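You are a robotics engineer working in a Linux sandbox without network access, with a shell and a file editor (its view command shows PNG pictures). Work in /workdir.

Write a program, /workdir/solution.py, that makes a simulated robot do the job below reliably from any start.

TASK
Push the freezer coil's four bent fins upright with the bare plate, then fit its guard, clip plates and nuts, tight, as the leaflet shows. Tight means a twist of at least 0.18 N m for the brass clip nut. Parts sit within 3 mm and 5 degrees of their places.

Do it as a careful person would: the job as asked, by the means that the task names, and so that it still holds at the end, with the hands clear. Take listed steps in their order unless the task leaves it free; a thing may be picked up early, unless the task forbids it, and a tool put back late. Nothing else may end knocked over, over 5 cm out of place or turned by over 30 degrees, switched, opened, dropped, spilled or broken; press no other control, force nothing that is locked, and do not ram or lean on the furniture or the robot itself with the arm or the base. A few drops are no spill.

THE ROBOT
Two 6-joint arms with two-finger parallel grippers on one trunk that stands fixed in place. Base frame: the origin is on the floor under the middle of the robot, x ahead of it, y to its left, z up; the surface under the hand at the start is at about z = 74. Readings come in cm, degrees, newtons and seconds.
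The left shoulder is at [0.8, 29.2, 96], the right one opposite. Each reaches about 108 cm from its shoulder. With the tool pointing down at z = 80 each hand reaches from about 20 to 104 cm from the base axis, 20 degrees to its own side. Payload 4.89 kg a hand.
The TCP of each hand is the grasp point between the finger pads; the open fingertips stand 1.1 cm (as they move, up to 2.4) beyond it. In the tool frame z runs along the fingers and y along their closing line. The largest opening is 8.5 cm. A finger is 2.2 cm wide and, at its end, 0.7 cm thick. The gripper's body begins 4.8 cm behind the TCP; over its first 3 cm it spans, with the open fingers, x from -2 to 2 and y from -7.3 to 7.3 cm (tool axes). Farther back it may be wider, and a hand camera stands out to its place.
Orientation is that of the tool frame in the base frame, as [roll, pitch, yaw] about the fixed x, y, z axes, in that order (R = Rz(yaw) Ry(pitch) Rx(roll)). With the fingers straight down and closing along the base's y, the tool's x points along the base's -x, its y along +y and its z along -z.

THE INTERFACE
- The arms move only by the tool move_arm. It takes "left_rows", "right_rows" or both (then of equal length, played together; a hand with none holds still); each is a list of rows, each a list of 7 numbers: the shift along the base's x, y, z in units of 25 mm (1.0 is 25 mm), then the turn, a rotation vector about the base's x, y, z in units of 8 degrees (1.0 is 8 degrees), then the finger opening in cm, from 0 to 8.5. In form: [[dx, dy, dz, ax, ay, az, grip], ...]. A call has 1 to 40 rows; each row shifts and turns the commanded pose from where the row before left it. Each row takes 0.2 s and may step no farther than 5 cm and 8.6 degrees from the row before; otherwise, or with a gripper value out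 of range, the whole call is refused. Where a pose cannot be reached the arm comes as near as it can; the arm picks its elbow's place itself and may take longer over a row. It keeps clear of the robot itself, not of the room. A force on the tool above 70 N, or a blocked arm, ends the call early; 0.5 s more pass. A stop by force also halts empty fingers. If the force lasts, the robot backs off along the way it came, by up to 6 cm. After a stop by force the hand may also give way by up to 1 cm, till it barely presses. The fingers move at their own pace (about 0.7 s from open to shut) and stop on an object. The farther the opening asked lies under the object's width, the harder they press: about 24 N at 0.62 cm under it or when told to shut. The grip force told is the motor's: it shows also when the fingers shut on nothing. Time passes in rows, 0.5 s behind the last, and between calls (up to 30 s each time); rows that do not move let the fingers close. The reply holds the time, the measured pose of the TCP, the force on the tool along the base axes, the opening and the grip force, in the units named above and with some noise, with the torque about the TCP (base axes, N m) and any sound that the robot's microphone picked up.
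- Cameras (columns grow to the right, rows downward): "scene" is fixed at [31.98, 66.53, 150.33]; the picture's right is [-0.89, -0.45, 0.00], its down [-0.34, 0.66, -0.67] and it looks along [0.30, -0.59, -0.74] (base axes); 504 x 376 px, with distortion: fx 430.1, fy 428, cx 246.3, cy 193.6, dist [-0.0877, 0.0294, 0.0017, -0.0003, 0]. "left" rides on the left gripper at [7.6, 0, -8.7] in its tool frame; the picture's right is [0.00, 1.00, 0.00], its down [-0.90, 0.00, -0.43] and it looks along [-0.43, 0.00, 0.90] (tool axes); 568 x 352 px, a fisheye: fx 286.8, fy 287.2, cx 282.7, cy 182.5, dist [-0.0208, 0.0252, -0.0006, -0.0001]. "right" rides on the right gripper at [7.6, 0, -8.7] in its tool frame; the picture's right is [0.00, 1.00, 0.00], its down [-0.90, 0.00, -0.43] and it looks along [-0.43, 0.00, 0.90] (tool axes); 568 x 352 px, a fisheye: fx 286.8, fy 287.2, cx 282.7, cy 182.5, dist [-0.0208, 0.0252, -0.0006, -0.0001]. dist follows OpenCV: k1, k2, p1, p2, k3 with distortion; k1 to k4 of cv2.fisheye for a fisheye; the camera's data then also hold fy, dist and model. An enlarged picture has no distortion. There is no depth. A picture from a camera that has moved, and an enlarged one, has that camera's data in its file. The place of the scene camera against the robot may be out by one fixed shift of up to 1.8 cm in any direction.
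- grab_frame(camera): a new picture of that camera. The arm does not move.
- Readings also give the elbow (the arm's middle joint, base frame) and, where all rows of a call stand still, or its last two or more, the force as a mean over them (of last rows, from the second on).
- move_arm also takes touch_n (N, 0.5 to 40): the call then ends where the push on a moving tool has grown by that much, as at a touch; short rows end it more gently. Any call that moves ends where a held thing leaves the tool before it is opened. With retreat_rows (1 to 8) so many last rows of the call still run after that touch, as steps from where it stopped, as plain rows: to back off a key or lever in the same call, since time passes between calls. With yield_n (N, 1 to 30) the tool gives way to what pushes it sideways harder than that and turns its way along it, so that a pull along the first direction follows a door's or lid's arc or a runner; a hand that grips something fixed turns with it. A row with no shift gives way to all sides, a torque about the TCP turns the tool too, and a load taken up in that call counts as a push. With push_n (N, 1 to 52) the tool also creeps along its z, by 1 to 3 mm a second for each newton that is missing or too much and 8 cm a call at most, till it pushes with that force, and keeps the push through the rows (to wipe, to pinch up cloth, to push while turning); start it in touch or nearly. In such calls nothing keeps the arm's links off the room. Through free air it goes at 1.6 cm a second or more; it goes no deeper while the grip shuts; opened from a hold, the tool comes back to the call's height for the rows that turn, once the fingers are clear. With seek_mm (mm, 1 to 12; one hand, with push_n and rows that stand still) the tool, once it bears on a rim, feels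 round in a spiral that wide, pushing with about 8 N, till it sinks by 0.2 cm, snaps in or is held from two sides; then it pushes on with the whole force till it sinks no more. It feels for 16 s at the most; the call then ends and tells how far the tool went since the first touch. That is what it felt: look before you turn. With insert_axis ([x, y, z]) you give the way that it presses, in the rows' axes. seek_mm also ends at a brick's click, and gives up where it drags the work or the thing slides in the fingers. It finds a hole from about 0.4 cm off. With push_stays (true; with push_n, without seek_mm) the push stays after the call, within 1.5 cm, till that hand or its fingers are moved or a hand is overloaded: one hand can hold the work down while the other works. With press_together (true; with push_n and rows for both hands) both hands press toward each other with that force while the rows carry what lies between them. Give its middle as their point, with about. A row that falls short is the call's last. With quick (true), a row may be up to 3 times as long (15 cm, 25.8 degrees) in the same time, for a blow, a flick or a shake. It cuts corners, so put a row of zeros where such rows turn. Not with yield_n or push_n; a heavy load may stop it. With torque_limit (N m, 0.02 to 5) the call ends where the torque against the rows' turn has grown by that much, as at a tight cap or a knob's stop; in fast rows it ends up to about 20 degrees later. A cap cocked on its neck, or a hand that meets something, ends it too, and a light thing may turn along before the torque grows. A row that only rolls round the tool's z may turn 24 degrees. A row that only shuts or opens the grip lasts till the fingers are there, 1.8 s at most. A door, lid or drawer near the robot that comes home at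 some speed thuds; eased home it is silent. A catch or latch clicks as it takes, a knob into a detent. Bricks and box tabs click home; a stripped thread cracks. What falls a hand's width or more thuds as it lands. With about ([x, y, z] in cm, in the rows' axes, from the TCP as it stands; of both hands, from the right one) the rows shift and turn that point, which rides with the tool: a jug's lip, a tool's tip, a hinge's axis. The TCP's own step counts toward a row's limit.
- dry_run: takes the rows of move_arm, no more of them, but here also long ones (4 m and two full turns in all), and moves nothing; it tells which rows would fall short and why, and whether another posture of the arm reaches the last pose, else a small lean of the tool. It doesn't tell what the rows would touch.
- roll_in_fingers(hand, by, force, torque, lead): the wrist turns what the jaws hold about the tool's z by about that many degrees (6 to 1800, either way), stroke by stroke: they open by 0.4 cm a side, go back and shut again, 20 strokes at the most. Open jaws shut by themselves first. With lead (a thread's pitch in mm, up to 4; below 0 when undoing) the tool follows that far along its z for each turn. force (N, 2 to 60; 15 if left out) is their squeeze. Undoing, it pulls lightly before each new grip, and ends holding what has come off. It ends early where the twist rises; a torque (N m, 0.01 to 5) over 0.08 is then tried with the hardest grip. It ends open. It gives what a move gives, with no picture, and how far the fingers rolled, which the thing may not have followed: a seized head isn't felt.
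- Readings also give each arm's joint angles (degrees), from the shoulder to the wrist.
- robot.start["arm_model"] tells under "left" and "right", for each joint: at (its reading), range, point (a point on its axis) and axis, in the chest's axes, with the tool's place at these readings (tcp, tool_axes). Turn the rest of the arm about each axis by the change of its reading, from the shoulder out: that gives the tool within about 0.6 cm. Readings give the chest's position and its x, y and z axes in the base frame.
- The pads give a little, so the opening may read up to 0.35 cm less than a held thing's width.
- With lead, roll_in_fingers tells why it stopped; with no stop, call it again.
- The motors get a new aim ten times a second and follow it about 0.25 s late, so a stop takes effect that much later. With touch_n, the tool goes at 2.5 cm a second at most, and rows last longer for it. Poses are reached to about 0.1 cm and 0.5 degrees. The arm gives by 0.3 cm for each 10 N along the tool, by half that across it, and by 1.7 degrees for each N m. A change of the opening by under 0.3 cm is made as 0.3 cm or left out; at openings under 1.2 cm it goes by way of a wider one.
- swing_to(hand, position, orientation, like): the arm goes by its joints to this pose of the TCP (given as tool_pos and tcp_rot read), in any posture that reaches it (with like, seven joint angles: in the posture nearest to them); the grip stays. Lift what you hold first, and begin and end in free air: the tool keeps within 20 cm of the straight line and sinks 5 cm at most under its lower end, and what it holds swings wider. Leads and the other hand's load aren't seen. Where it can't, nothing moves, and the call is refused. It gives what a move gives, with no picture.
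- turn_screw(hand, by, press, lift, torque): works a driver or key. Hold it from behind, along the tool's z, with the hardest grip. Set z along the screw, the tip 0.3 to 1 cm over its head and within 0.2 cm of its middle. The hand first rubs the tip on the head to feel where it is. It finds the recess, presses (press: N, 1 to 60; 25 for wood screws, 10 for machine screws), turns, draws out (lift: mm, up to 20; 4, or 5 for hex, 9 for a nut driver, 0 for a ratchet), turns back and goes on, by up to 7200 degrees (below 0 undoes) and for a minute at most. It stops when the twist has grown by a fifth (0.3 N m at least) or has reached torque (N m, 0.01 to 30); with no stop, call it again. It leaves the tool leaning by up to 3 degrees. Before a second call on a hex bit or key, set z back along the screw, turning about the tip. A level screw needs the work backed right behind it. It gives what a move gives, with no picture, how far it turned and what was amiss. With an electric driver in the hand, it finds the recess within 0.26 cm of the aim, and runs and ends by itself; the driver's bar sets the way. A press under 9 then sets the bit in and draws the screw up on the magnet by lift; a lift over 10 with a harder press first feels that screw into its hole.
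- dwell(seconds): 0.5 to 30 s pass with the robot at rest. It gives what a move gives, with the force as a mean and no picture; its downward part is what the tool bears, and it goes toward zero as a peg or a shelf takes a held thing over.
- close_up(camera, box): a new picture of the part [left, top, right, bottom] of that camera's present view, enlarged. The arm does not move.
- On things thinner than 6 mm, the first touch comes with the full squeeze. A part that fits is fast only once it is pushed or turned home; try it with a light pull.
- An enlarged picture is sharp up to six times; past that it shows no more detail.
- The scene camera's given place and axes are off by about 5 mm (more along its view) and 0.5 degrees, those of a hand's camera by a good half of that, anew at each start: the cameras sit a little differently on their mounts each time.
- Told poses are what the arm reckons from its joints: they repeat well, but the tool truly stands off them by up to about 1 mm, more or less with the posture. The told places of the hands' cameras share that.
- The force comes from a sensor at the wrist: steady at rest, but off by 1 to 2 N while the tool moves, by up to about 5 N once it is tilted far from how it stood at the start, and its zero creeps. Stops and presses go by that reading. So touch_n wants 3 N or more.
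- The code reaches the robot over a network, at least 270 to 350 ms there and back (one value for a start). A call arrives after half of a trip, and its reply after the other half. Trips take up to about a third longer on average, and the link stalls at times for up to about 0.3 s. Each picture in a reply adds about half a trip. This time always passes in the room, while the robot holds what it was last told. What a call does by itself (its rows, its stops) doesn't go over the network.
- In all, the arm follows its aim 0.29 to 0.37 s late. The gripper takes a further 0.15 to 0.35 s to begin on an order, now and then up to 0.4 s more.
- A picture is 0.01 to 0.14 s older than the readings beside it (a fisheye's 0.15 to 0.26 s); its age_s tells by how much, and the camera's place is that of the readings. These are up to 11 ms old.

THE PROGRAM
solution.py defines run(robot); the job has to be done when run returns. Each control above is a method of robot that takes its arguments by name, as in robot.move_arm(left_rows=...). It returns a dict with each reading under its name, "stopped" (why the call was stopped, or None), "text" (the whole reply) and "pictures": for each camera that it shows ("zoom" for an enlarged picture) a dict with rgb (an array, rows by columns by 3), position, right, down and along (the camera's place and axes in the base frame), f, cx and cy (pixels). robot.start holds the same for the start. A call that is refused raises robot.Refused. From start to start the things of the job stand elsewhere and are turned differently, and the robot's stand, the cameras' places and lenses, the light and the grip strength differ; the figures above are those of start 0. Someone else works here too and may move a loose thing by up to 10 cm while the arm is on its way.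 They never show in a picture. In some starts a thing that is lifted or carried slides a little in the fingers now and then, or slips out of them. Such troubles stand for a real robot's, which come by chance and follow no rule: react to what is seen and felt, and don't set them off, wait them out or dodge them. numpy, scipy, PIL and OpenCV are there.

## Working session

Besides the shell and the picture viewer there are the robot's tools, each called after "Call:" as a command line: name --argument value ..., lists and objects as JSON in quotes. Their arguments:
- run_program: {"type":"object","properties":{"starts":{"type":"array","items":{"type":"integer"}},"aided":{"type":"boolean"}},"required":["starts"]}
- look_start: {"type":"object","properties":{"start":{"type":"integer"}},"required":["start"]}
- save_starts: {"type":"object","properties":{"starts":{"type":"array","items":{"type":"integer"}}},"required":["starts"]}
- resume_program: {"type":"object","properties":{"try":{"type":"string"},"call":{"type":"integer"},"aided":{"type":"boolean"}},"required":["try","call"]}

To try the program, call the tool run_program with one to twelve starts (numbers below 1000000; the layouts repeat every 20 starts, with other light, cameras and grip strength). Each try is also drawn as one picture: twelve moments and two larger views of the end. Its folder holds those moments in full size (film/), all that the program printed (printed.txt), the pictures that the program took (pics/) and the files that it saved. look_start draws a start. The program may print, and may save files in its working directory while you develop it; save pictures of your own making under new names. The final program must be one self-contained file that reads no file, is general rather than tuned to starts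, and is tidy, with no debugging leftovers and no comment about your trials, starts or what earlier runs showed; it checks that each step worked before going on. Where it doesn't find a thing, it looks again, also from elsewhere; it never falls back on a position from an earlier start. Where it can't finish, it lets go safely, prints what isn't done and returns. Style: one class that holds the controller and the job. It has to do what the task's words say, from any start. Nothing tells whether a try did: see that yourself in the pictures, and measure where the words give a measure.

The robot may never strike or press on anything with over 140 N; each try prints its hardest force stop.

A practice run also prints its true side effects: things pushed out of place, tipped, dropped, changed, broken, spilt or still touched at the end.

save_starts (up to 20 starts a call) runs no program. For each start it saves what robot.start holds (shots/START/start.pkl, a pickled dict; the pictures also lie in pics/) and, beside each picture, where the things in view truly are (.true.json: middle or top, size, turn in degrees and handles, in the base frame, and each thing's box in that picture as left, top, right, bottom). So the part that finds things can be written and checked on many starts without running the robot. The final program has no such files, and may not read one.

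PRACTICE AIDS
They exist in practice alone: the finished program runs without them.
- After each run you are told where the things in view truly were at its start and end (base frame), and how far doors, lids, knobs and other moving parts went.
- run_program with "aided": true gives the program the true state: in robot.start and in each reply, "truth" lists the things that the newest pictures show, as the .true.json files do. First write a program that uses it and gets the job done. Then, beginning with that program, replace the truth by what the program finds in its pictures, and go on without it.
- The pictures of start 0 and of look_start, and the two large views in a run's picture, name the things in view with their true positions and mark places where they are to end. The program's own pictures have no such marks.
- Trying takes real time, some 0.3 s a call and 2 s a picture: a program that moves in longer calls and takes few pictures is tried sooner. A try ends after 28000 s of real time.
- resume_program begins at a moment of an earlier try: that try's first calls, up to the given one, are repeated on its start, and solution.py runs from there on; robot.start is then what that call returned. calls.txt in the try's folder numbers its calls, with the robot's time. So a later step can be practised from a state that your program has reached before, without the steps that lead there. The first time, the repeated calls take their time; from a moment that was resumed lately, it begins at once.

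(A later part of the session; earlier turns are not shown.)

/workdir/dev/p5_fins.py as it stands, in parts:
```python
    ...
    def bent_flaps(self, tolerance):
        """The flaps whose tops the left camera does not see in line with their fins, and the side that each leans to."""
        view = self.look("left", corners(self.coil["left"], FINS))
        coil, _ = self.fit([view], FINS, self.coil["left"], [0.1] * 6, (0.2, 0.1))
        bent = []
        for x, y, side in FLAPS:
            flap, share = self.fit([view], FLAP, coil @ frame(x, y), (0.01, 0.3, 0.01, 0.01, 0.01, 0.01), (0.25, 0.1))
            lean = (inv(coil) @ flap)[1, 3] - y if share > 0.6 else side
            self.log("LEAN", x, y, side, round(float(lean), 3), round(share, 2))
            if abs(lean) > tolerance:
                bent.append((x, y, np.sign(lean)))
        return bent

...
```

View /tmp/e.png

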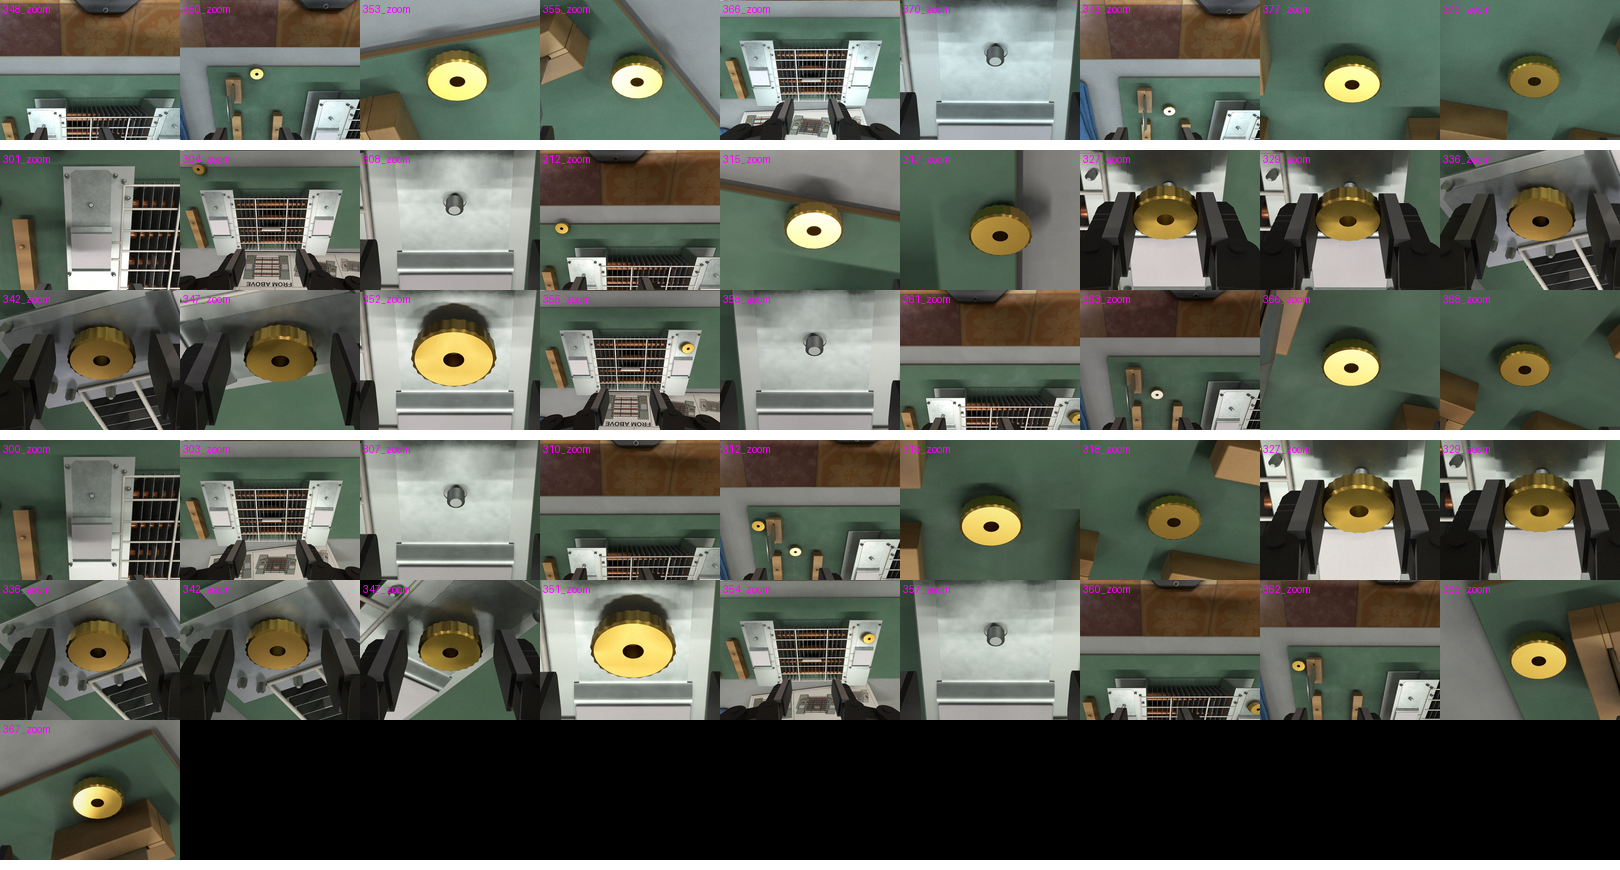

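```bash
cd /workdir; sed -i 's/in line with their fins, and the side that each leans to\./in line with their fins, and the side each leans to./' dev/p5_fins.py; python3 dev/final.py; python3 -m py_compile solution.py; diff /tmp/final_057.py solution.py; cp solution.py /tmp/final_058.py
```

```text
lines 1366 longest 120 over 120: []
unused ['__init__']
928c928
<         """The flaps whose tops the left camera does not see in line with their fins, and the side that each leans to."""
---
>         """The flaps whose tops the left camera does not see in line with their fins, and the side each leans to."""
```

Call:
run_program --starts '[710,711,712,713,714,715,716,717,718,719]'

```text
start 710: the program ran to its end; ended at 1330 s after 417 calls; force stops 0; side effects: none; picture: runs/058_start710/film.png
truly, at the start (base frame, cm): wire guard middle [46.1, 46.3, 76.2], turned 115.0 degrees; padded clip plate middle [49.8, -11.3, 78.0], turned -3.0 degrees; padded clip plate middle [49.4, -20.2, 78.0], turned -3.0 degrees; brass clip nut middle [33.0, 4.3, 75.7], turned -74.0 degrees; brass clip nut middle [50.4, -15.2, 75.7], turned -94.0 degrees; first bent freezer fin middle [43.6, 15.3, 80.7], turned to 22.0 degrees (shut 0.0, open 33.0); standing bare plate middle [34.9, -19.2, 82.1], turned 87.0 degrees; second bent freezer fin middle [52.2, 11.5, 80.7], turned to 22.0 degrees (shut 0.0, open 33.0); third bent freezer fin middle [44.5, 8.8, 80.7], turned to 22.0 degrees (shut 0.0, open 33.0); fourth bent freezer fin middle [51.1, 4.9, 80.7], turned to 22.0 degrees (shut 0.0, open 33.0); freezer coil middle [47.9, 10.4, 78.9], turned -93.0 degrees; freezer coil leaflet middle [74.1, 12.3, 87.3], turned -88.0 degrees; green kit board middle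 [45.4, 10.5, 76.2], turned -93.0 degrees; folded work shirt middle [45.4, -47.0, 76.9], turned -92.0 degrees; folded work shirt middle [47.2, -46.6, 74.9], turned -94.0 degrees; blue work shirt middle [89.2, -32.8, 77.5], its own corners (two of the hem, then the upper outer ends) [[92.9, -19.1, 74.2], [90.7, -41.2, 74.1], [95.6, -34.0, 74.2], [88.9, -24.0, 77.9]], the middle of its top edge [94.3, -29.6, 76.6], 15% lying open
truly, at the end (base frame, cm): wire guard middle [47.8, 10.3, 83.2], turned -92.0 degrees; padded clip plate middle [45.2, 22.8, 82.2], turned -2.0 degrees; padded clip plate middle [44.0, -2.0, 82.2], turned -2.0 degrees; brass clip nut middle [42.3, 23.0, 82.9], turned -93.0 degrees; brass clip nut middle [41.1, -1.8, 82.9], turned 77.0 degrees; standing bare plate middle [34.9, -19.3, 82.1], turned 87.0 degrees; folded work shirt middle [45.4, -47.0, 76.9], turned -92.0 degrees; folded work shirt middle [47.2, -46.6, 74.9], turned -94.0 degrees; short return bend middle [63.4, 63.4, 76.7], turned -93.0 degrees; short return bend middle [63.8, 71.0, 76.7], turned -93.0 degrees; short return bend middle [68.9, 63.1, 76.7], turned -93.0 degrees
truly, parts that move: first bent freezer fin turns from 0 (shut) to 33 (open) degrees: 22 at the start, 1.7 to 22 on the way, 1.7 at the end; second bent freezer fin turns from 0 (shut) to 33 (open) degrees: 22 at the start, 0.1 to 22 on the way, 0.1 at the end; third bent freezer fin turns from 0 (shut) to 33 (open) degrees: 22 at the start, 0 to 22 on the way, 0 at the end; fourth bent freezer fin turns from 0 (shut) to 33 (open) degrees: 22 at the start, -0.8 to 22 on the way, -0.8 at the end
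The job is done.

start 711: the program ran to its end; ended at 1336 s after 414 calls; force stops 0; side effects: none; picture: runs/058_start711/film.png
truly, at the start (base frame, cm): wire guard middle [51.3, 26.4, 76.2], turned -9.0 degrees; padded clip plate middle [49.5, -21.9, 78.0], turned -9.0 degrees; padded clip plate middle [48.1, -30.8, 78.0], turned -9.0 degrees; brass clip nut middle [48.1, -35.5, 75.7], turned 117.0 degrees; brass clip nut middle [33.3, 3.0, 75.7], turned -36.0 degrees; standing bare plate middle [33.8, -28.3, 82.1], turned 81.0 degrees; second bent freezer fin middle [54.2, 0.4, 80.7], turned to 22.0 degrees (shut 0.0, open 33.0); first bent freezer fin middle [46.1, 5.1, 80.7], turned to 22.0 degrees (shut 0.0, open 33.0); folded work shirt middle [41.4, -57.0, 76.9], turned -98.0 degrees; folded work shirt middle [43.2, -56.8, 74.9], turned -100.0 degrees; third bent freezer fin middle [46.3, -1.4, 80.7], turned to 22.0 degrees (shut 0.0, open 33.0); freezer coil middle [49.8, -0.2, 78.9], turned -99.0 degrees; fourth bent freezer fin middle [52.5, -6.0, 80.7], turned to 22.0 degrees (shut 0.0, open 33.0); freezer coil leaflet middle [77.6, -1.1, 87.3], turned -101.0 degrees; green kit board middle [47.3, 0.1, 76.2], turned -99.0 degrees
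truly, at the end (base frame, cm): wire guard middle [49.7, -0.1, 83.2], turned -99.0 degrees; padded clip plate middle [48.4, 12.5, 82.2], turned -9.0 degrees; padded clip plate middle [44.7, -12.0, 82.2], turned -8.0 degrees; brass clip nut middle [41.8, -11.5, 82.9], turned 105.0 degrees; brass clip nut middle [45.6, 13.0, 82.9], turned -95.0 degrees; folded work shirt middle [41.4, -57.0, 76.9], turned -98.0 degrees; standing bare plate middle [33.7, -28.3, 82.1], turned 81.0 degrees; folded work shirt middle [43.2, -56.8, 74.9], turned -100.0 degrees
truly, parts that move: second bent freezer fin turns from 0 (shut) to 33 (open) degrees: 22 at the start, -0.1 to 22 on the way, -0.1 at the end; first bent freezer fin turns from 0 (shut) to 33 (open) degrees: 22 at the start, 1.3 to 22 on the way, 1.3 at the end; third bent freezer fin turns from 0 (shut) to 33 (open) degrees: 22 at the start, -0.1 to 22 on the way, -0.1 at the end; fourth bent freezer fin turns from 0 (shut) to 33 (open) degrees: 22 at the start, -0.1 to 22 on the way, -0.1 at the end
The job is done.

start 712: the program ran to its end; ended at 1252 s after 408 calls; force stops 0; side effects: none; picture: runs/058_start712/film.png
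truly, at the start (base frame, cm): wire guard middle [71.7, 30.2, 76.2], turned 176.0 degrees; padded clip plate middle [66.4, -20.8, 78.0], turned -14.0 degrees; padded clip plate middle [64.3, -29.5, 78.0], turned -14.0 degrees; brass clip nut middle [72.2, -26.4, 75.7], turned -129.0 degrees; brass clip nut middle [63.5, -24.5, 75.7], turned -113.0 degrees; first bent freezer fin middle [65.4, 6.4, 80.7], turned to 22.0 degrees (shut 0.0, open 33.0); third bent freezer fin middle [65.1, -0.1, 80.7], turned to 22.0 degrees (shut 0.0, open 33.0); freezer coil middle [68.6, 0.8, 78.9], turned -104.0 degrees; second bent freezer fin middle [73.1, 1.1, 80.7], turned to 22.0 degrees (shut 0.0, open 33.0); fourth bent freezer fin middle [70.8, -5.2, 80.7], turned to 22.0 degrees (shut 0.0, open 33.0); standing bare plate middle [50.3, -25.8, 82.1], turned 76.0 degrees; green kit board middle [66.2, 1.4, 76.2], turned -104.0 degrees; folded work shirt middle [55.3, -55.0, 76.9], turned -102.0 degrees; folded work shirt middle [57.1, -55.0, 74.9], turned -105.0 degrees
truly, at the end (base frame, cm): wire guard middle [68.5, 0.8, 83.2], turned 76.0 degrees; padded clip plate middle [68.5, 13.5, 82.2], turned -14.0 degrees; padded clip plate middle [62.5, -10.5, 82.2], turned -14.0 degrees; brass clip nut middle [59.7, -9.9, 82.9], turned -104.0 degrees; brass clip nut middle [65.6, 14.2, 82.9], turned -163.0 degrees; standing bare plate middle [50.3, -25.8, 82.1], turned 76.0 degrees; folded work shirt middle [55.3, -55.0, 76.9], turned -102.0 degrees; folded work shirt middle [57.1, -55.0, 74.9], turned -105.0 degrees
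truly, parts that move: first bent freezer fin turns from 0 (shut) to 33 (open) degrees: 22 at the start, -0 to 22 on the way, -0 at the end; third bent freezer fin turns from 0 (shut) to 33 (open) degrees: 22 at the start, -0.2 to 22 on the way, -0.2 at the end; second bent freezer fin turns from 0 (shut) to 33 (open) degrees: 22 at the start, 1.6 to 22 on the way, 1.6 at the end; fourth bent freezer fin turns from 0 (shut) to 33 (open) degrees: 22 at the start, 0 to 22 on the way, -0 at the end
The job is done.

start 713: the program ran to its end; ended at 1252 s after 401 calls; force stops 0; side effects: none; picture: runs/058_start713/film.png
truly, at the start (base frame, cm): wire guard middle [49.2, 17.7, 76.2], turned -8.0 degrees; padded clip plate middle [48.1, -30.7, 78.0], turned -8.0 degrees; padded clip plate middle [46.8, -39.6, 78.0], turned -8.0 degrees; brass clip nut middle [54.9, -35.4, 75.7], turned 87.0 degrees; brass clip nut middle [43.8, -44.2, 75.7], turned -8.0 degrees; first bent freezer fin middle [44.3, -3.7, 80.7], turned to 22.0 degrees (shut 0.0, open 33.0); third bent freezer fin middle [44.6, -10.2, 80.7], turned to 22.0 degrees (shut 0.0, open 33.0); second bent freezer fin middle [52.4, -8.3, 80.7], turned to 22.0 degrees (shut 0.0, open 33.0); fourth bent freezer fin middle [50.8, -14.7, 80.7], turned to 22.0 degrees (shut 0.0, open 33.0); standing bare plate middle [32.5, -37.3, 82.1], turned 82.0 degrees; freezer coil middle [48.1, -9.0, 78.9], turned -98.0 degrees; folded work shirt middle [40.5, -65.9, 76.9], turned -97.0 degrees; folded work shirt middle [42.3, -65.6, 74.9], turned -99.0 degrees; green kit board middle [45.6, -8.6, 76.2], turned -98.0 degrees; freezer coil leaflet middle [73.8, -15.9, 87.3], turned -92.0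 degrees
truly, at the end (base frame, cm): wire guard middle [48.0, -9.0, 83.2], turned -98.0 degrees; padded clip plate middle [46.5, 3.7, 82.2], turned -8.0 degrees; padded clip plate middle [43.1, -20.8, 82.2], turned -8.0 degrees; brass clip nut middle [43.7, 4.2, 82.9], turned 110.0 degrees; brass clip nut middle [40.2, -20.4, 82.9], turned -67.0 degrees; folded work shirt middle [40.5, -65.9, 76.9], turned -97.0 degrees; standing bare plate middle [32.4, -37.2, 82.1], turned 82.0 degrees; folded work shirt middle [42.3, -65.6, 74.9], turned -99.0 degrees; short return bend middle [68.3, 42.4, 76.7], turned -98.0 degrees
truly, parts that move: first bent freezer fin turns from 0 (shut) to 33 (open) degrees: 22 at the start, -0 to 22 on the way, -0 at the end; third bent freezer fin turns from 0 (shut) to 33 (open) degrees: 22 at the start, -0.3 to 22 on the way, -0.3 at the end; second bent freezer fin turns from 0 (shut) to 33 (open) degrees: 22 at the start, 0 to 22 on the way, 0 at the end; fourth bent freezer fin turns from 0 (shut) to 33 (open) degrees: 22 at the start, -0.1 to 22 on the way, -0.1 at the end
The job is done.

start 714: the program ran to its end; ended at 1666 s after 578 calls; force stops 0; side effects: none; picture: runs/058_start714/film.png
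truly, at the start (base frame, cm): wire guard middle [81.9, 31.7, 76.2], turned -171.0 degrees; padded clip plate middle [75.1, -25.7, 78.0], turned -11.0 degrees; padded clip plate middle [73.4, -34.6, 78.0], turned -11.0 degrees; brass clip nut middle [59.8, -8.9, 75.7], turned 24.0 degrees; brass clip nut middle [54.6, -21.7, 75.2], turned 95.0 degrees; standing bare plate middle [59.3, -31.5, 82.1], turned 79.0 degrees; first bent freezer fin middle [72.8, 1.4, 80.7], turned to 22.0 degrees (shut 0.0, open 33.0); third bent freezer fin middle [72.8, -5.1, 80.7], turned to 22.0 degrees (shut 0.0, open 33.0); fourth bent freezer fin middle [78.7, -9.9, 80.7], turned to 22.0 degrees (shut 0.0, open 33.0); green kit board middle [73.8, -3.6, 76.2], turned -101.0 degrees; freezer coil middle [76.3, -4.0, 78.9], turned -101.0 degrees; second bent freezer fin middle [80.7, -3.6, 80.7], turned to 22.0 degrees (shut 0.0, open 33.0); folded work shirt middle [65.7, -60.5, 76.9], turned -100.0 degrees; folded work shirt middle [67.5, -60.3, 74.9], turned -102.0 degrees
truly, at the end (base frame, cm): wire guard middle [76.6, -3.9, 83.2], turned 80.0 degrees; padded clip plate middle [71.2, -15.5, 82.2], turned -10.0 degrees; padded clip plate middle [75.6, 8.9, 82.2], turned -10.0 degrees; brass clip nut middle [72.6, 9.4, 82.9], turned -10.0 degrees; brass clip nut middle [68.4, -15.0, 82.9], turned 82.0 degrees; standing bare plate middle [59.4, -31.4, 82.1], turned 79.0 degrees; folded work shirt middle [65.7, -60.5, 76.9], turned -100.0 degrees; folded work shirt middle [67.5, -60.3, 74.9], turned -102.0 degrees
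truly, parts that move: first bent freezer fin turns from 0 (shut) to 33 (open) degrees: 22 at the start, 0 to 22 on the way, -0 at the end; third bent freezer fin turns from 0 (shut) to 33 (open) degrees: 22 at the start, -0.6 to 22 on the way, -0.6 at the end; fourth bent freezer fin turns from 0 (shut) to 33 (open) degrees: 22 at the start, -0.6 to 22 on the way, -0.6 at the end; second bent freezer fin turns from 0 (shut) to 33 (open) degrees: 22 at the start, -0.7 to 22 on the way, -0.7 at the end
Mishap: a part slipped out of the fingers.
Mishap: a part slipped out of the fingers.
Mishap: the clip plate had to be pushed out of a gap.
Mishap: the clip plate met something above its place.
Mishap: a part slipped out of the fingers.
The job is done.

start 715: the program ran to its end; ended at 1372 s after 440 calls; force stops 0; side effects: none; picture: runs/058_start715/film.png
truly, at the start (base frame, cm): wire guard middle [52.1, 28.6, 76.2], turned 68.0 degrees; padded clip plate middle [72.2, -22.7, 78.0], turned 14.0 degrees; padded clip plate middle [74.4, -31.4, 78.0], turned 14.0 degrees; brass clip nut middle [72.6, -27.2, 75.7], turned -159.0 degrees; brass clip nut middle [46.7, -9.3, 75.3], turned -80.0 degrees; standing bare plate middle [60.2, -34.6, 82.1], turned 104.0 degrees; first bent freezer fin middle [58.7, 1.0, 80.7], turned to 22.0 degrees (shut 0.0, open 33.0); second bent freezer fin middle [68.0, -0.2, 80.7], turned to 22.0 degrees (shut 0.0, open 33.0); third bent freezer fin middle [61.4, -4.9, 80.7], turned to 22.0 degrees (shut 0.0, open 33.0); freezer coil middle [64.2, -2.5, 78.9], turned -76.0 degrees; fourth bent freezer fin middle [68.9, -6.8, 80.7], turned to 22.0 degrees (shut 0.0, open 33.0); green kit board middle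 [61.8, -3.1, 76.2], turned -76.0 degrees; freezer coil leaflet middle [88.4, 2.0, 87.3], turned -79.0 degrees; folded work shirt middle [78.2, -58.2, 76.9], turned -75.0 degrees; folded work shirt middle [79.7, -57.3, 74.9], turned -78.0 degrees
truly, at the end (base frame, cm): wire guard middle [64.1, -2.5, 83.2], turned -76.0 degrees; padded clip plate middle [58.3, 8.7, 82.2], turned 14.0 degrees; padded clip plate middle [64.1, -15.3, 82.2], turned 13.0 degrees; brass clip nut middle [61.2, -16.0, 82.9], turned -154.0 degrees; brass clip nut middle [55.3, 8.1, 82.9], turned 104.0 degrees; standing bare plate middle [60.1, -34.5, 82.1], turned 104.0 degrees; short return bend middle [64.0, 52.7, 76.7], turned -76.0 degrees; short return bend middle [62.2, 60.1, 76.7], turned -76.0 degrees
truly, parts that move: first bent freezer fin turns from 0 (shut) to 33 (open) degrees: 22 at the start, 0 to 22 on the way, 0 at the end; second bent freezer fin turns from 0 (shut) to 33 (open) degrees: 22 at the start, 0 to 22 on the way, 0 at the end; third bent freezer fin turns from 0 (shut) to 33 (open) degrees: 22 at the start, -0.7 to 22 on the way, -0.7 at the end; fourth bent freezer fin turns from 0 (shut) to 33 (open) degrees: 22 at the start, -1.5 to 22 on the way, -1.5 at the end
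Mishap: a part slipped out of the fingers.
The job is done.

start 716: the program ran to its end; ended at 1211 s after 391 calls; force stops 0; side effects: none; picture: runs/058_start716/film.png
truly, at the start (base frame, cm): wire guard middle [43.1, 31.6, 76.2], turned -75.0 degrees; padded clip plate middle [51.4, -25.3, 78.0], turned 2.0 degrees; padded clip plate middle [51.7, -34.3, 78.0], turned 2.0 degrees; brass clip nut middle [58.0, -38.9, 75.7], turned 5.0 degrees; brass clip nut middle [33.8, -17.3, 75.7], turned -126.0 degrees; folded work shirt middle [50.0, -61.2, 76.9], turned -87.0 degrees; folded work shirt middle [51.7, -60.7, 74.9], turned -89.0 degrees; first bent freezer fin middle [43.0, 0.6, 80.7], turned to 22.0 degrees (shut 0.0, open 33.0); second bent freezer fin middle [51.9, -2.4, 80.7], turned to 22.0 degrees (shut 0.0, open 33.0); standing bare plate middle [37.2, -34.5, 82.1], turned 92.0 degrees; third bent freezer fin middle [44.5, -5.7, 80.7], turned to 22.0 degrees (shut 0.0, open 33.0); fourth bent freezer fin middle [51.4, -9.1, 80.7], turned to 22.0 degrees (shut 0.0, open 33.0); freezer coil middle [47.7, -3.9, 78.9], turned -88.0 degrees; green kit board middle [45.2, -4.0, 76.2], turned -88.0 degrees; freezer coil leaflet middle [75.7, -1.1, 87.3], turned -98.0 degrees
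truly, at the end (base frame, cm): wire guard middle [47.6, -3.8, 83.2], turned -88.0 degrees; padded clip plate middle [44.0, 8.4, 82.2], turned 2.0 degrees; padded clip plate middle [44.9, -16.4, 82.2], turned 2.0 degrees; brass clip nut middle [42.0, -16.5, 82.9], turned -139.0 degrees; brass clip nut middle [41.1, 8.3, 82.9], turned -150.0 degrees; standing bare plate middle [37.2, -34.4, 82.1], turned 92.0 degrees; folded work shirt middle [50.0, -61.2, 76.9], turned -87.0 degrees; folded work shirt middle [51.7, -60.7, 74.9], turned -89.0 degrees; short return bend middle [58.7, 50.2, 76.7], turned -88.0 degrees; short return bend middle [58.5, 57.8, 76.7], turned -88.0 degrees; short return bend middle [64.2, 50.4, 76.7], turned -88.0 degrees; short return bend middle [64.0, 58.0, 76.7], turned -88.0 degrees; tall crossover bend middle [69.6, 54.4, 77.6], turned -88.0 degrees
truly, parts that move: first bent freezer fin turns from 0 (shut) to 33 (open) degrees: 22 at the start, 0 to 22 on the way, 0 at the end; second bent freezer fin turns from 0 (shut) to 33 (open) degrees: 22 at the start, 0 to 22 on the way, 0 at the end; third bent freezer fin turns from 0 (shut) to 33 (open) degrees: 22 at the start, -0.5 to 22 on the way, -0.5 at the end; fourth bent freezer fin turns from 0 (shut) to 33 (open) degrees: 22 at the start, -0.1 to 22 on the way, -0.1 at the end
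The job is done.

start 717: the program ran to its end; ended at 1312 s after 443 calls; force stops 0; side effects: none; picture: runs/058_start717/film.png
truly, at the start (base frame, cm): wire guard middle [41.9, 31.8, 76.2], turned 8.0 degrees; padded clip plate middle [54.0, -15.1, 78.0], turned 8.0 degrees; padded clip plate middle [55.2, -24.0, 78.0], turned 8.0 degrees; brass clip nut middle [47.2, -21.3, 75.7], turned 94.0 degrees; brass clip nut middle [65.8, -23.6, 75.3], turned 101.0 degrees; freezer coil leaflet middle [74.9, 8.5, 87.3], turned -72.0 degrees; standing bare plate middle [40.8, -25.7, 82.1], turned 98.0 degrees; folded work shirt middle [56.3, -51.0, 76.9], turned -81.0 degrees; folded work shirt middle [57.9, -50.2, 74.9], turned -84.0 degrees; second bent freezer fin middle [52.1, 7.7, 80.7], turned to 22.0 degrees (shut 0.0, open 33.0); fourth bent freezer fin middle [52.3, 1.1, 80.7], turned to 22.0 degrees (shut 0.0, open 33.0); first bent freezer fin middle [43.0, 9.9, 80.7], turned to 22.0 degrees (shut 0.0, open 33.0); freezer coil middle [48.1, 5.8, 78.9], turned -82.0 degrees; third bent freezer fin middle [45.1, 3.7, 80.7], turned to 22.0 degrees (shut 0.0, open 33.0); blue work shirt middle [96.7, -28.9, 77.5], its own corners (two of the hem, then the upper outer ends) [[97.8, -14.8, 74.2], [99.7, -37.0, 74.1], [103.2, -28.9, 74.2], [94.7, -20.4, 77.9]], the middle of its top edge [101.1, -24.9, 76.6], 15% lying open; green kit board middle [45.6, 5.5, 76.2], turned -82.0 degrees
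truly, at the end (base frame, cm): wire guard middle [48.0, 5.8, 83.2], turned -82.0 degrees; padded clip plate middle [43.1, 17.6, 82.2], turned 8.0 degrees; padded clip plate middle [46.8, -6.8, 82.2], turned 8.0 degrees; brass clip nut middle [40.3, 17.2, 82.9], turned 6.0 degrees; brass clip nut middle [43.7, -7.3, 82.9], turned 65.0 degrees; standing bare plate middle [40.8, -25.7, 82.1], turned 98.0 degrees; short return bend middle [53.6, 60.8, 76.7], turned -82.0 degrees; folded work shirt middle [56.3, -51.0, 76.9], turned -81.0 degrees; short return bend middle [52.5, 68.3, 76.7], turned -82.0 degrees; short return bend middle [59.0, 61.6, 76.7], turned -82.0 degrees; folded work shirt middle [57.9, -50.2, 74.9], turned -84.0 degrees; short return bend middle [58.0, 69.1, 76.7], turned -82.0 degrees; tall crossover bend middle [64.0, 66.1, 77.6], turned -82.0 degrees
truly, parts that move: second bent freezer fin turns from 0 (shut) to 33 (open) degrees: 22 at the start, 0.1 to 22 on the way, 0.1 at the end; fourth bent freezer fin turns from 0 (shut) to 33 (open) degrees: 22 at the start, -0.3 to 22 on the way, -0.3 at the end; first bent freezer fin turns from 0 (shut) to 33 (open) degrees: 22 at the start, 0.1 to 22 on the way, 0.1 at the end; third bent freezer fin turns from 0 (shut) to 33 (open) degrees: 22 at the start, -0.5 to 22 on the way, -0.5 at the end
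The job is done.

start 718: the program ran to its end; ended at 1293 s after 407 calls; force stops 0; side effects: none; picture: runs/058_start718/film.png
truly, at the start (base frame, cm): wire guard middle [39.5, 42.0, 76.2], turned -169.0 degrees; padded clip plate middle [54.3, -10.8, 78.0], turned 8.0 degrees; padded clip plate middle [55.6, -19.7, 78.0], turned 8.0 degrees; brass clip nut middle [55.6, -26.3, 75.2], turned 172.0 degrees; brass clip nut middle [46.7, -24.9, 75.7], turned 15.0 degrees; standing bare plate middle [41.2, -21.5, 82.1], turned 98.0 degrees; second bent freezer fin middle [52.2, 11.9, 80.7], turned to 22.0 degrees (shut 0.0, open 33.0); freezer coil leaflet middle [73.9, 13.3, 87.3], turned -75.0 degrees; folded work shirt middle [56.8, -46.7, 76.9], turned -80.0 degrees; folded work shirt middle [58.5, -46.0, 74.9], turned -83.0 degrees; first bent freezer fin middle [43.1, 14.0, 80.7], turned to 22.0 degrees (shut 0.0, open 33.0); fourth bent freezer fin middle [52.5, 5.3, 80.7], turned to 22.0 degrees (shut 0.0, open 33.0); third bent freezer fin middle [45.2, 7.9, 80.7], turned to 22.0 degrees (shut 0.0, open 33.0); freezer coil middle [48.2, 10.0, 78.9], turned -82.0 degrees; green kit board middle [45.7, 9.7, 76.2], turned -82.0 degrees
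truly, at the end (base frame, cm): wire guard middle [48.2, 10.0, 83.2], turned 99.0 degrees; padded clip plate middle [43.2, 21.7, 82.2], turned 8.0 degrees; padded clip plate middle [46.8, -2.8, 82.2], turned 8.0 degrees; brass clip nut middle [43.9, -3.2, 82.9], turned -125.0 degrees; brass clip nut middle [40.3, 21.3, 82.9], turned 1.0 degrees; standing bare plate middle [41.2, -21.5, 82.1], turned 98.0 degrees; short return bend middle [53.3, 65.0, 76.7], turned -82.0 degrees; folded work shirt middle [56.8, -46.7, 76.9], turned -80.0 degrees; short return bend middle [52.2, 72.6, 76.7], turned -82.0 degrees; short return bend middle [58.7, 65.8, 76.7], turned -82.0 degrees; folded work shirt middle [58.5, -46.0, 74.9], turned -83.0 degrees; short return bend middle [57.6, 73.4, 76.7], turned -82.0 degrees; tall crossover bend middle [63.6, 70.4, 77.6], turned -82.0 degrees
truly, parts that move: second bent freezer fin turns from 0 (shut) to 33 (open) degrees: 22 at the start, -0.4 to 22 on the way, -0.4 at the end; first bent freezer fin turns from 0 (shut) to 33 (open) degrees: 22 at the start, -0.1 to 22 on the way, -0.1 at the end; fourth bent freezer fin turns from 0 (shut) to 33 (open) degrees: 22 at the start, 0.1 to 22 on the way, 0.1 at the end; third bent freezer fin turns from 0 (shut) to 33 (open) degrees: 22 at the start, 0 to 22 on the way, 0 at the end
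The job is done.

start 719: the program ran to its end; ended at 1525 s after 456 calls; force stops 0; side effects: none; picture: runs/058_start719/film.png
truly, at the start (base frame, cm): wire guard middle [51.7, 26.5, 76.2], turned 10.0 degrees; padded clip plate middle [65.5, -19.9, 78.0], turned 10.0 degrees; padded clip plate middle [67.0, -28.8, 78.0], turned 10.0 degrees; brass clip nut middle [83.8, -19.8, 74.8], turned -166.0 degrees; brass clip nut middle [44.1, -4.5, 75.7], turned 178.0 degrees; first bent freezer fin middle [53.6, 4.6, 80.7], turned to 22.0 degrees (shut 0.0, open 33.0); standing bare plate middle [52.7, -31.0, 82.1], turned 100.0 degrees; folded work shirt middle [69.1, -55.8, 76.9], turned -79.0 degrees; second bent freezer fin middle [62.7, 2.7, 80.7], turned to 22.0 degrees (shut 0.0, open 33.0); third bent freezer fin middle [55.9, -1.5, 80.7], turned to 22.0 degrees (shut 0.0, open 33.0); folded work shirt middle [70.7, -54.9, 74.9], turned -81.0 degrees; freezer coil middle [58.8, 0.7, 78.9], turned -80.0 degrees; fourth bent freezer fin middle [63.2, -3.9, 80.7], turned to 22.0 degrees (shut 0.0, open 33.0); green kit board middle [56.3, 0.3, 76.2], turned -80.0 degrees; freezer coil leaflet middle [83.9, 9.9, 87.3], turned -87.0 degrees
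truly, at the end (base frame, cm): wire guard middle [58.7, 0.8, 83.2], turned -80.0 degrees; padded clip plate middle [53.4, 12.4, 82.2], turned 10.0 degrees; padded clip plate middle [57.7, -12.0, 82.2], turned 10.0 degrees; brass clip nut middle [54.9, -12.5, 82.9], turned 98.0 degrees; brass clip nut middle [50.6, 11.9, 82.9], turned 146.0 degrees; standing bare plate middle [52.7, -31.0, 82.1], turned 100.0 degrees; short return bend middle [62.2, 55.9, 76.7], turned -80.0 degrees; short return bend middle [60.9, 63.3, 76.7], turned -80.0 degrees; short return bend middle [67.6, 56.8, 76.7], turned -80.0 degrees; folded work shirt middle [69.1, -55.8, 76.9], turned -79.0 degrees; short return bend middle [66.3, 64.3, 76.7], turned -80.0 degrees
truly, parts that move: first bent freezer fin turns from 0 (shut) to 33 (open) degrees: 22 at the start, -0.1 to 22 on the way, -0.1 at the end; second bent freezer fin turns from 0 (shut) to 33 (open) degrees: 22 at the start, 1.3 to 22 on the way, 1.3 at the end; third bent freezer fin turns from 0 (shut) to 33 (open) degrees: 22 at the start, -0.2 to 22 on the way, -0.2 at the end; fourth bent freezer fin turns from 0 (shut) to 33 (open) degrees: 22 at the start, -0.2 to 22 on the way, -0.2 at the end
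Mishap: a part slipped out of the fingers.
The job is done.
```

```bash
cd /workdir; cmp solution.py /tmp/final_058.py && cmp solution.py runs/058_start719/solution.py && echo "solution.py = the one tried"; python3 - <<'E'
import numpy as np
# coil at start, guard, left clip, right clip, left nut, right nut
D={710:[(47.9,10.4),(47.8,10.3),(45.2,22.8),(44.0,-2.0),(42.3,23.0),(41.1,-1.8)],
711:[(49.8,-.2),(49.7,-.1),(48.4,12.5),(44.7,-12),(45.6,13),(41.8,-11.5)],
712:[(68.6,.8),(68.5,.8),(68.5,13.5),(62.5,-10.5),(65.6,14.2),(59.7,-9.9)],
713:[(48.1,-9),(48,-9),(46.5,3.7),(43.1,-20.8),(43.7,4.2),(40.2,-20.4)],
714:[(76.3,-4),(76.6,-3.9),(75.6,8.9),(71.2,-15.5),(72.6,9.4),(68.4,-15)],
715:[(64.2,-2.5),(64.1,-2.5),(58.3,8.7),(64.1,-15.3),(55.3,8.1),(61.2,-16)],
716:[(47.7,-3.9),(47.6,-3.8),(44,8.4),(44.9,-16.4),(41.1,8.3),(42,-16.5)],
717:[(48.1,5.8),(48,5.8),(43.1,17.6),(46.8,-6.8),(40.3,17.2),(43.7,-7.3)],
718:[(48.2,10),(48.2,10),(43.2,21.7),(46.8,-2.8),(40.3,21.3),(43.9,-3.2)],
719:[(58.8,.7),(58.7,.8),(53.4,12.4),(57.7,-12),(50.6,11.9),(54.9,-12.5)]}
for s,p in D.items():
    p=np.array(p); y=p[4]-p[5]; y/=np.linalg.norm(y); x=np.array([y[1],-y[0]]); o=(p[4]+p[5])/2+6.15*x
    q=(p-o)@np.c_[x,y]
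    print(s,'studs vs coil start %.2f'%np.linalg.norm(q[0]),'guard %.2f'%np.linalg.norm(q[1]),'clips',np.linalg.norm(q[2:4]-[(-3.15,12.41),(-3.15,-12.41)],axis=1).round(2))
E
grep -c roll_in runs/058_start71*/calls.txt
```

```text
solution.py = the one tried
710 studs vs coil start 0.11 guard 0.04 clips [0.11 0.11]
711 studs vs coil start 0.02 guard 0.12 clips [0.18 0.07]
712 studs vs coil start 0.11 guard 0.17 clips [0.02 0.16]
713 studs vs coil start 0.07 guard 0.05 clips [0.18 0.07]
714 studs vs coil start 0.30 guard 0.07 clips [0.04 0.16]
715 studs vs coil start 0.03 guard 0.12 clips [0.15 0.02]
716 studs vs coil start 0.02 guard 0.12 clips [0.1 0.1]
717 studs vs coil start 0.01 guard 0.09 clips [0.17 0.18]
718 studs vs coil start 0.06 guard 0.06 clips [0.09 0.07]
719 studs vs coil start 0.07 guard 0.11 clips [0.16 0.16]
runs/058_start710/calls.txt:6
runs/058_start711/calls.txt:6
runs/058_start712/calls.txt:6
runs/058_start713/calls.txt:6
runs/058_start714/calls.txt:6
runs/058_start715/calls.txt:6
runs/058_start716/calls.txt:6
runs/058_start717/calls.txt:6
runs/058_start718/calls.txt:6
runs/058_start719/calls.txt:8
```

View /workdir/runs/058_start714/film.png

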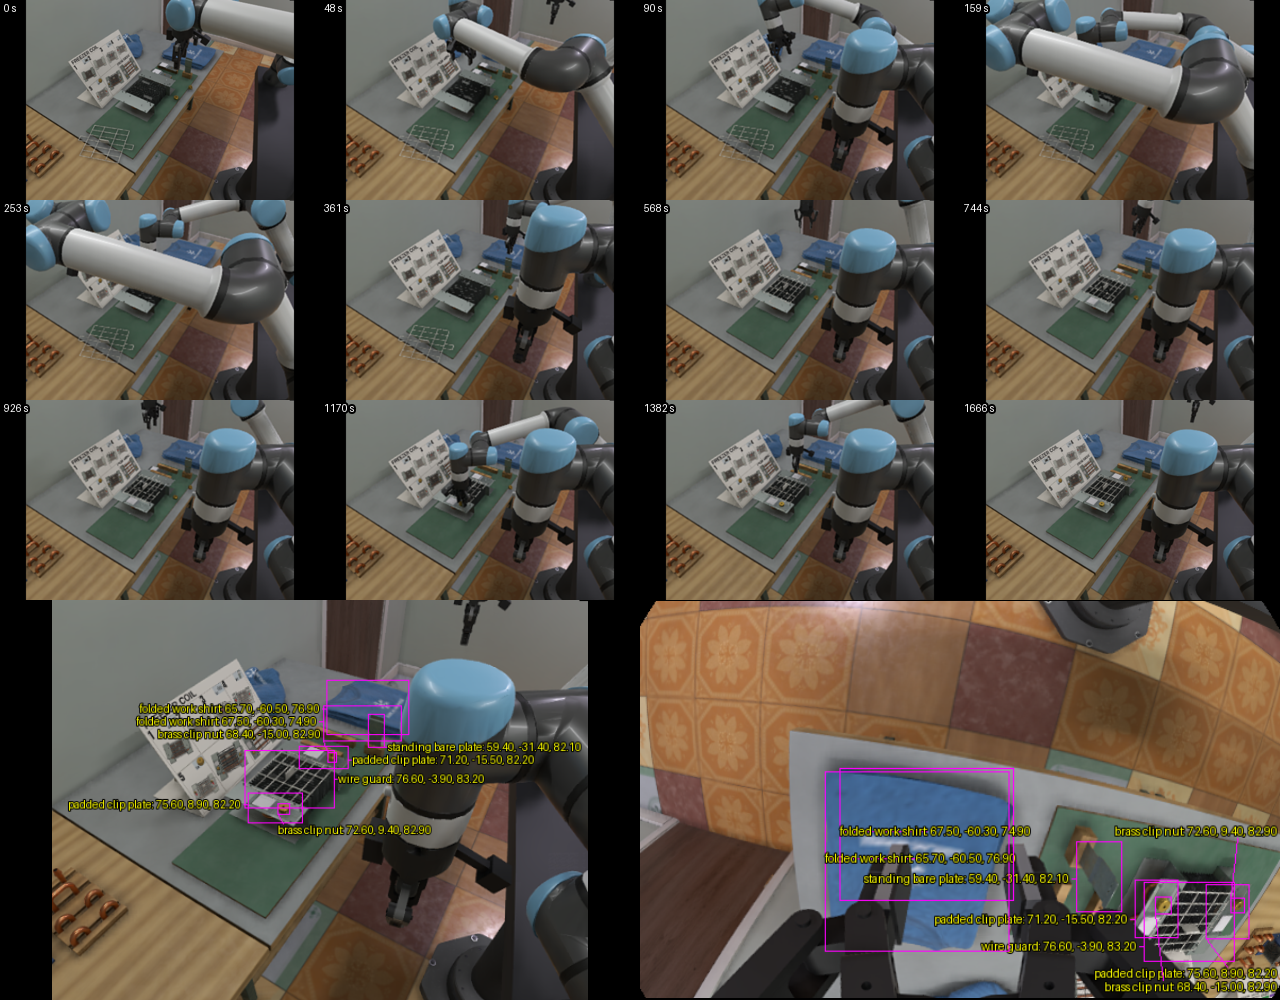

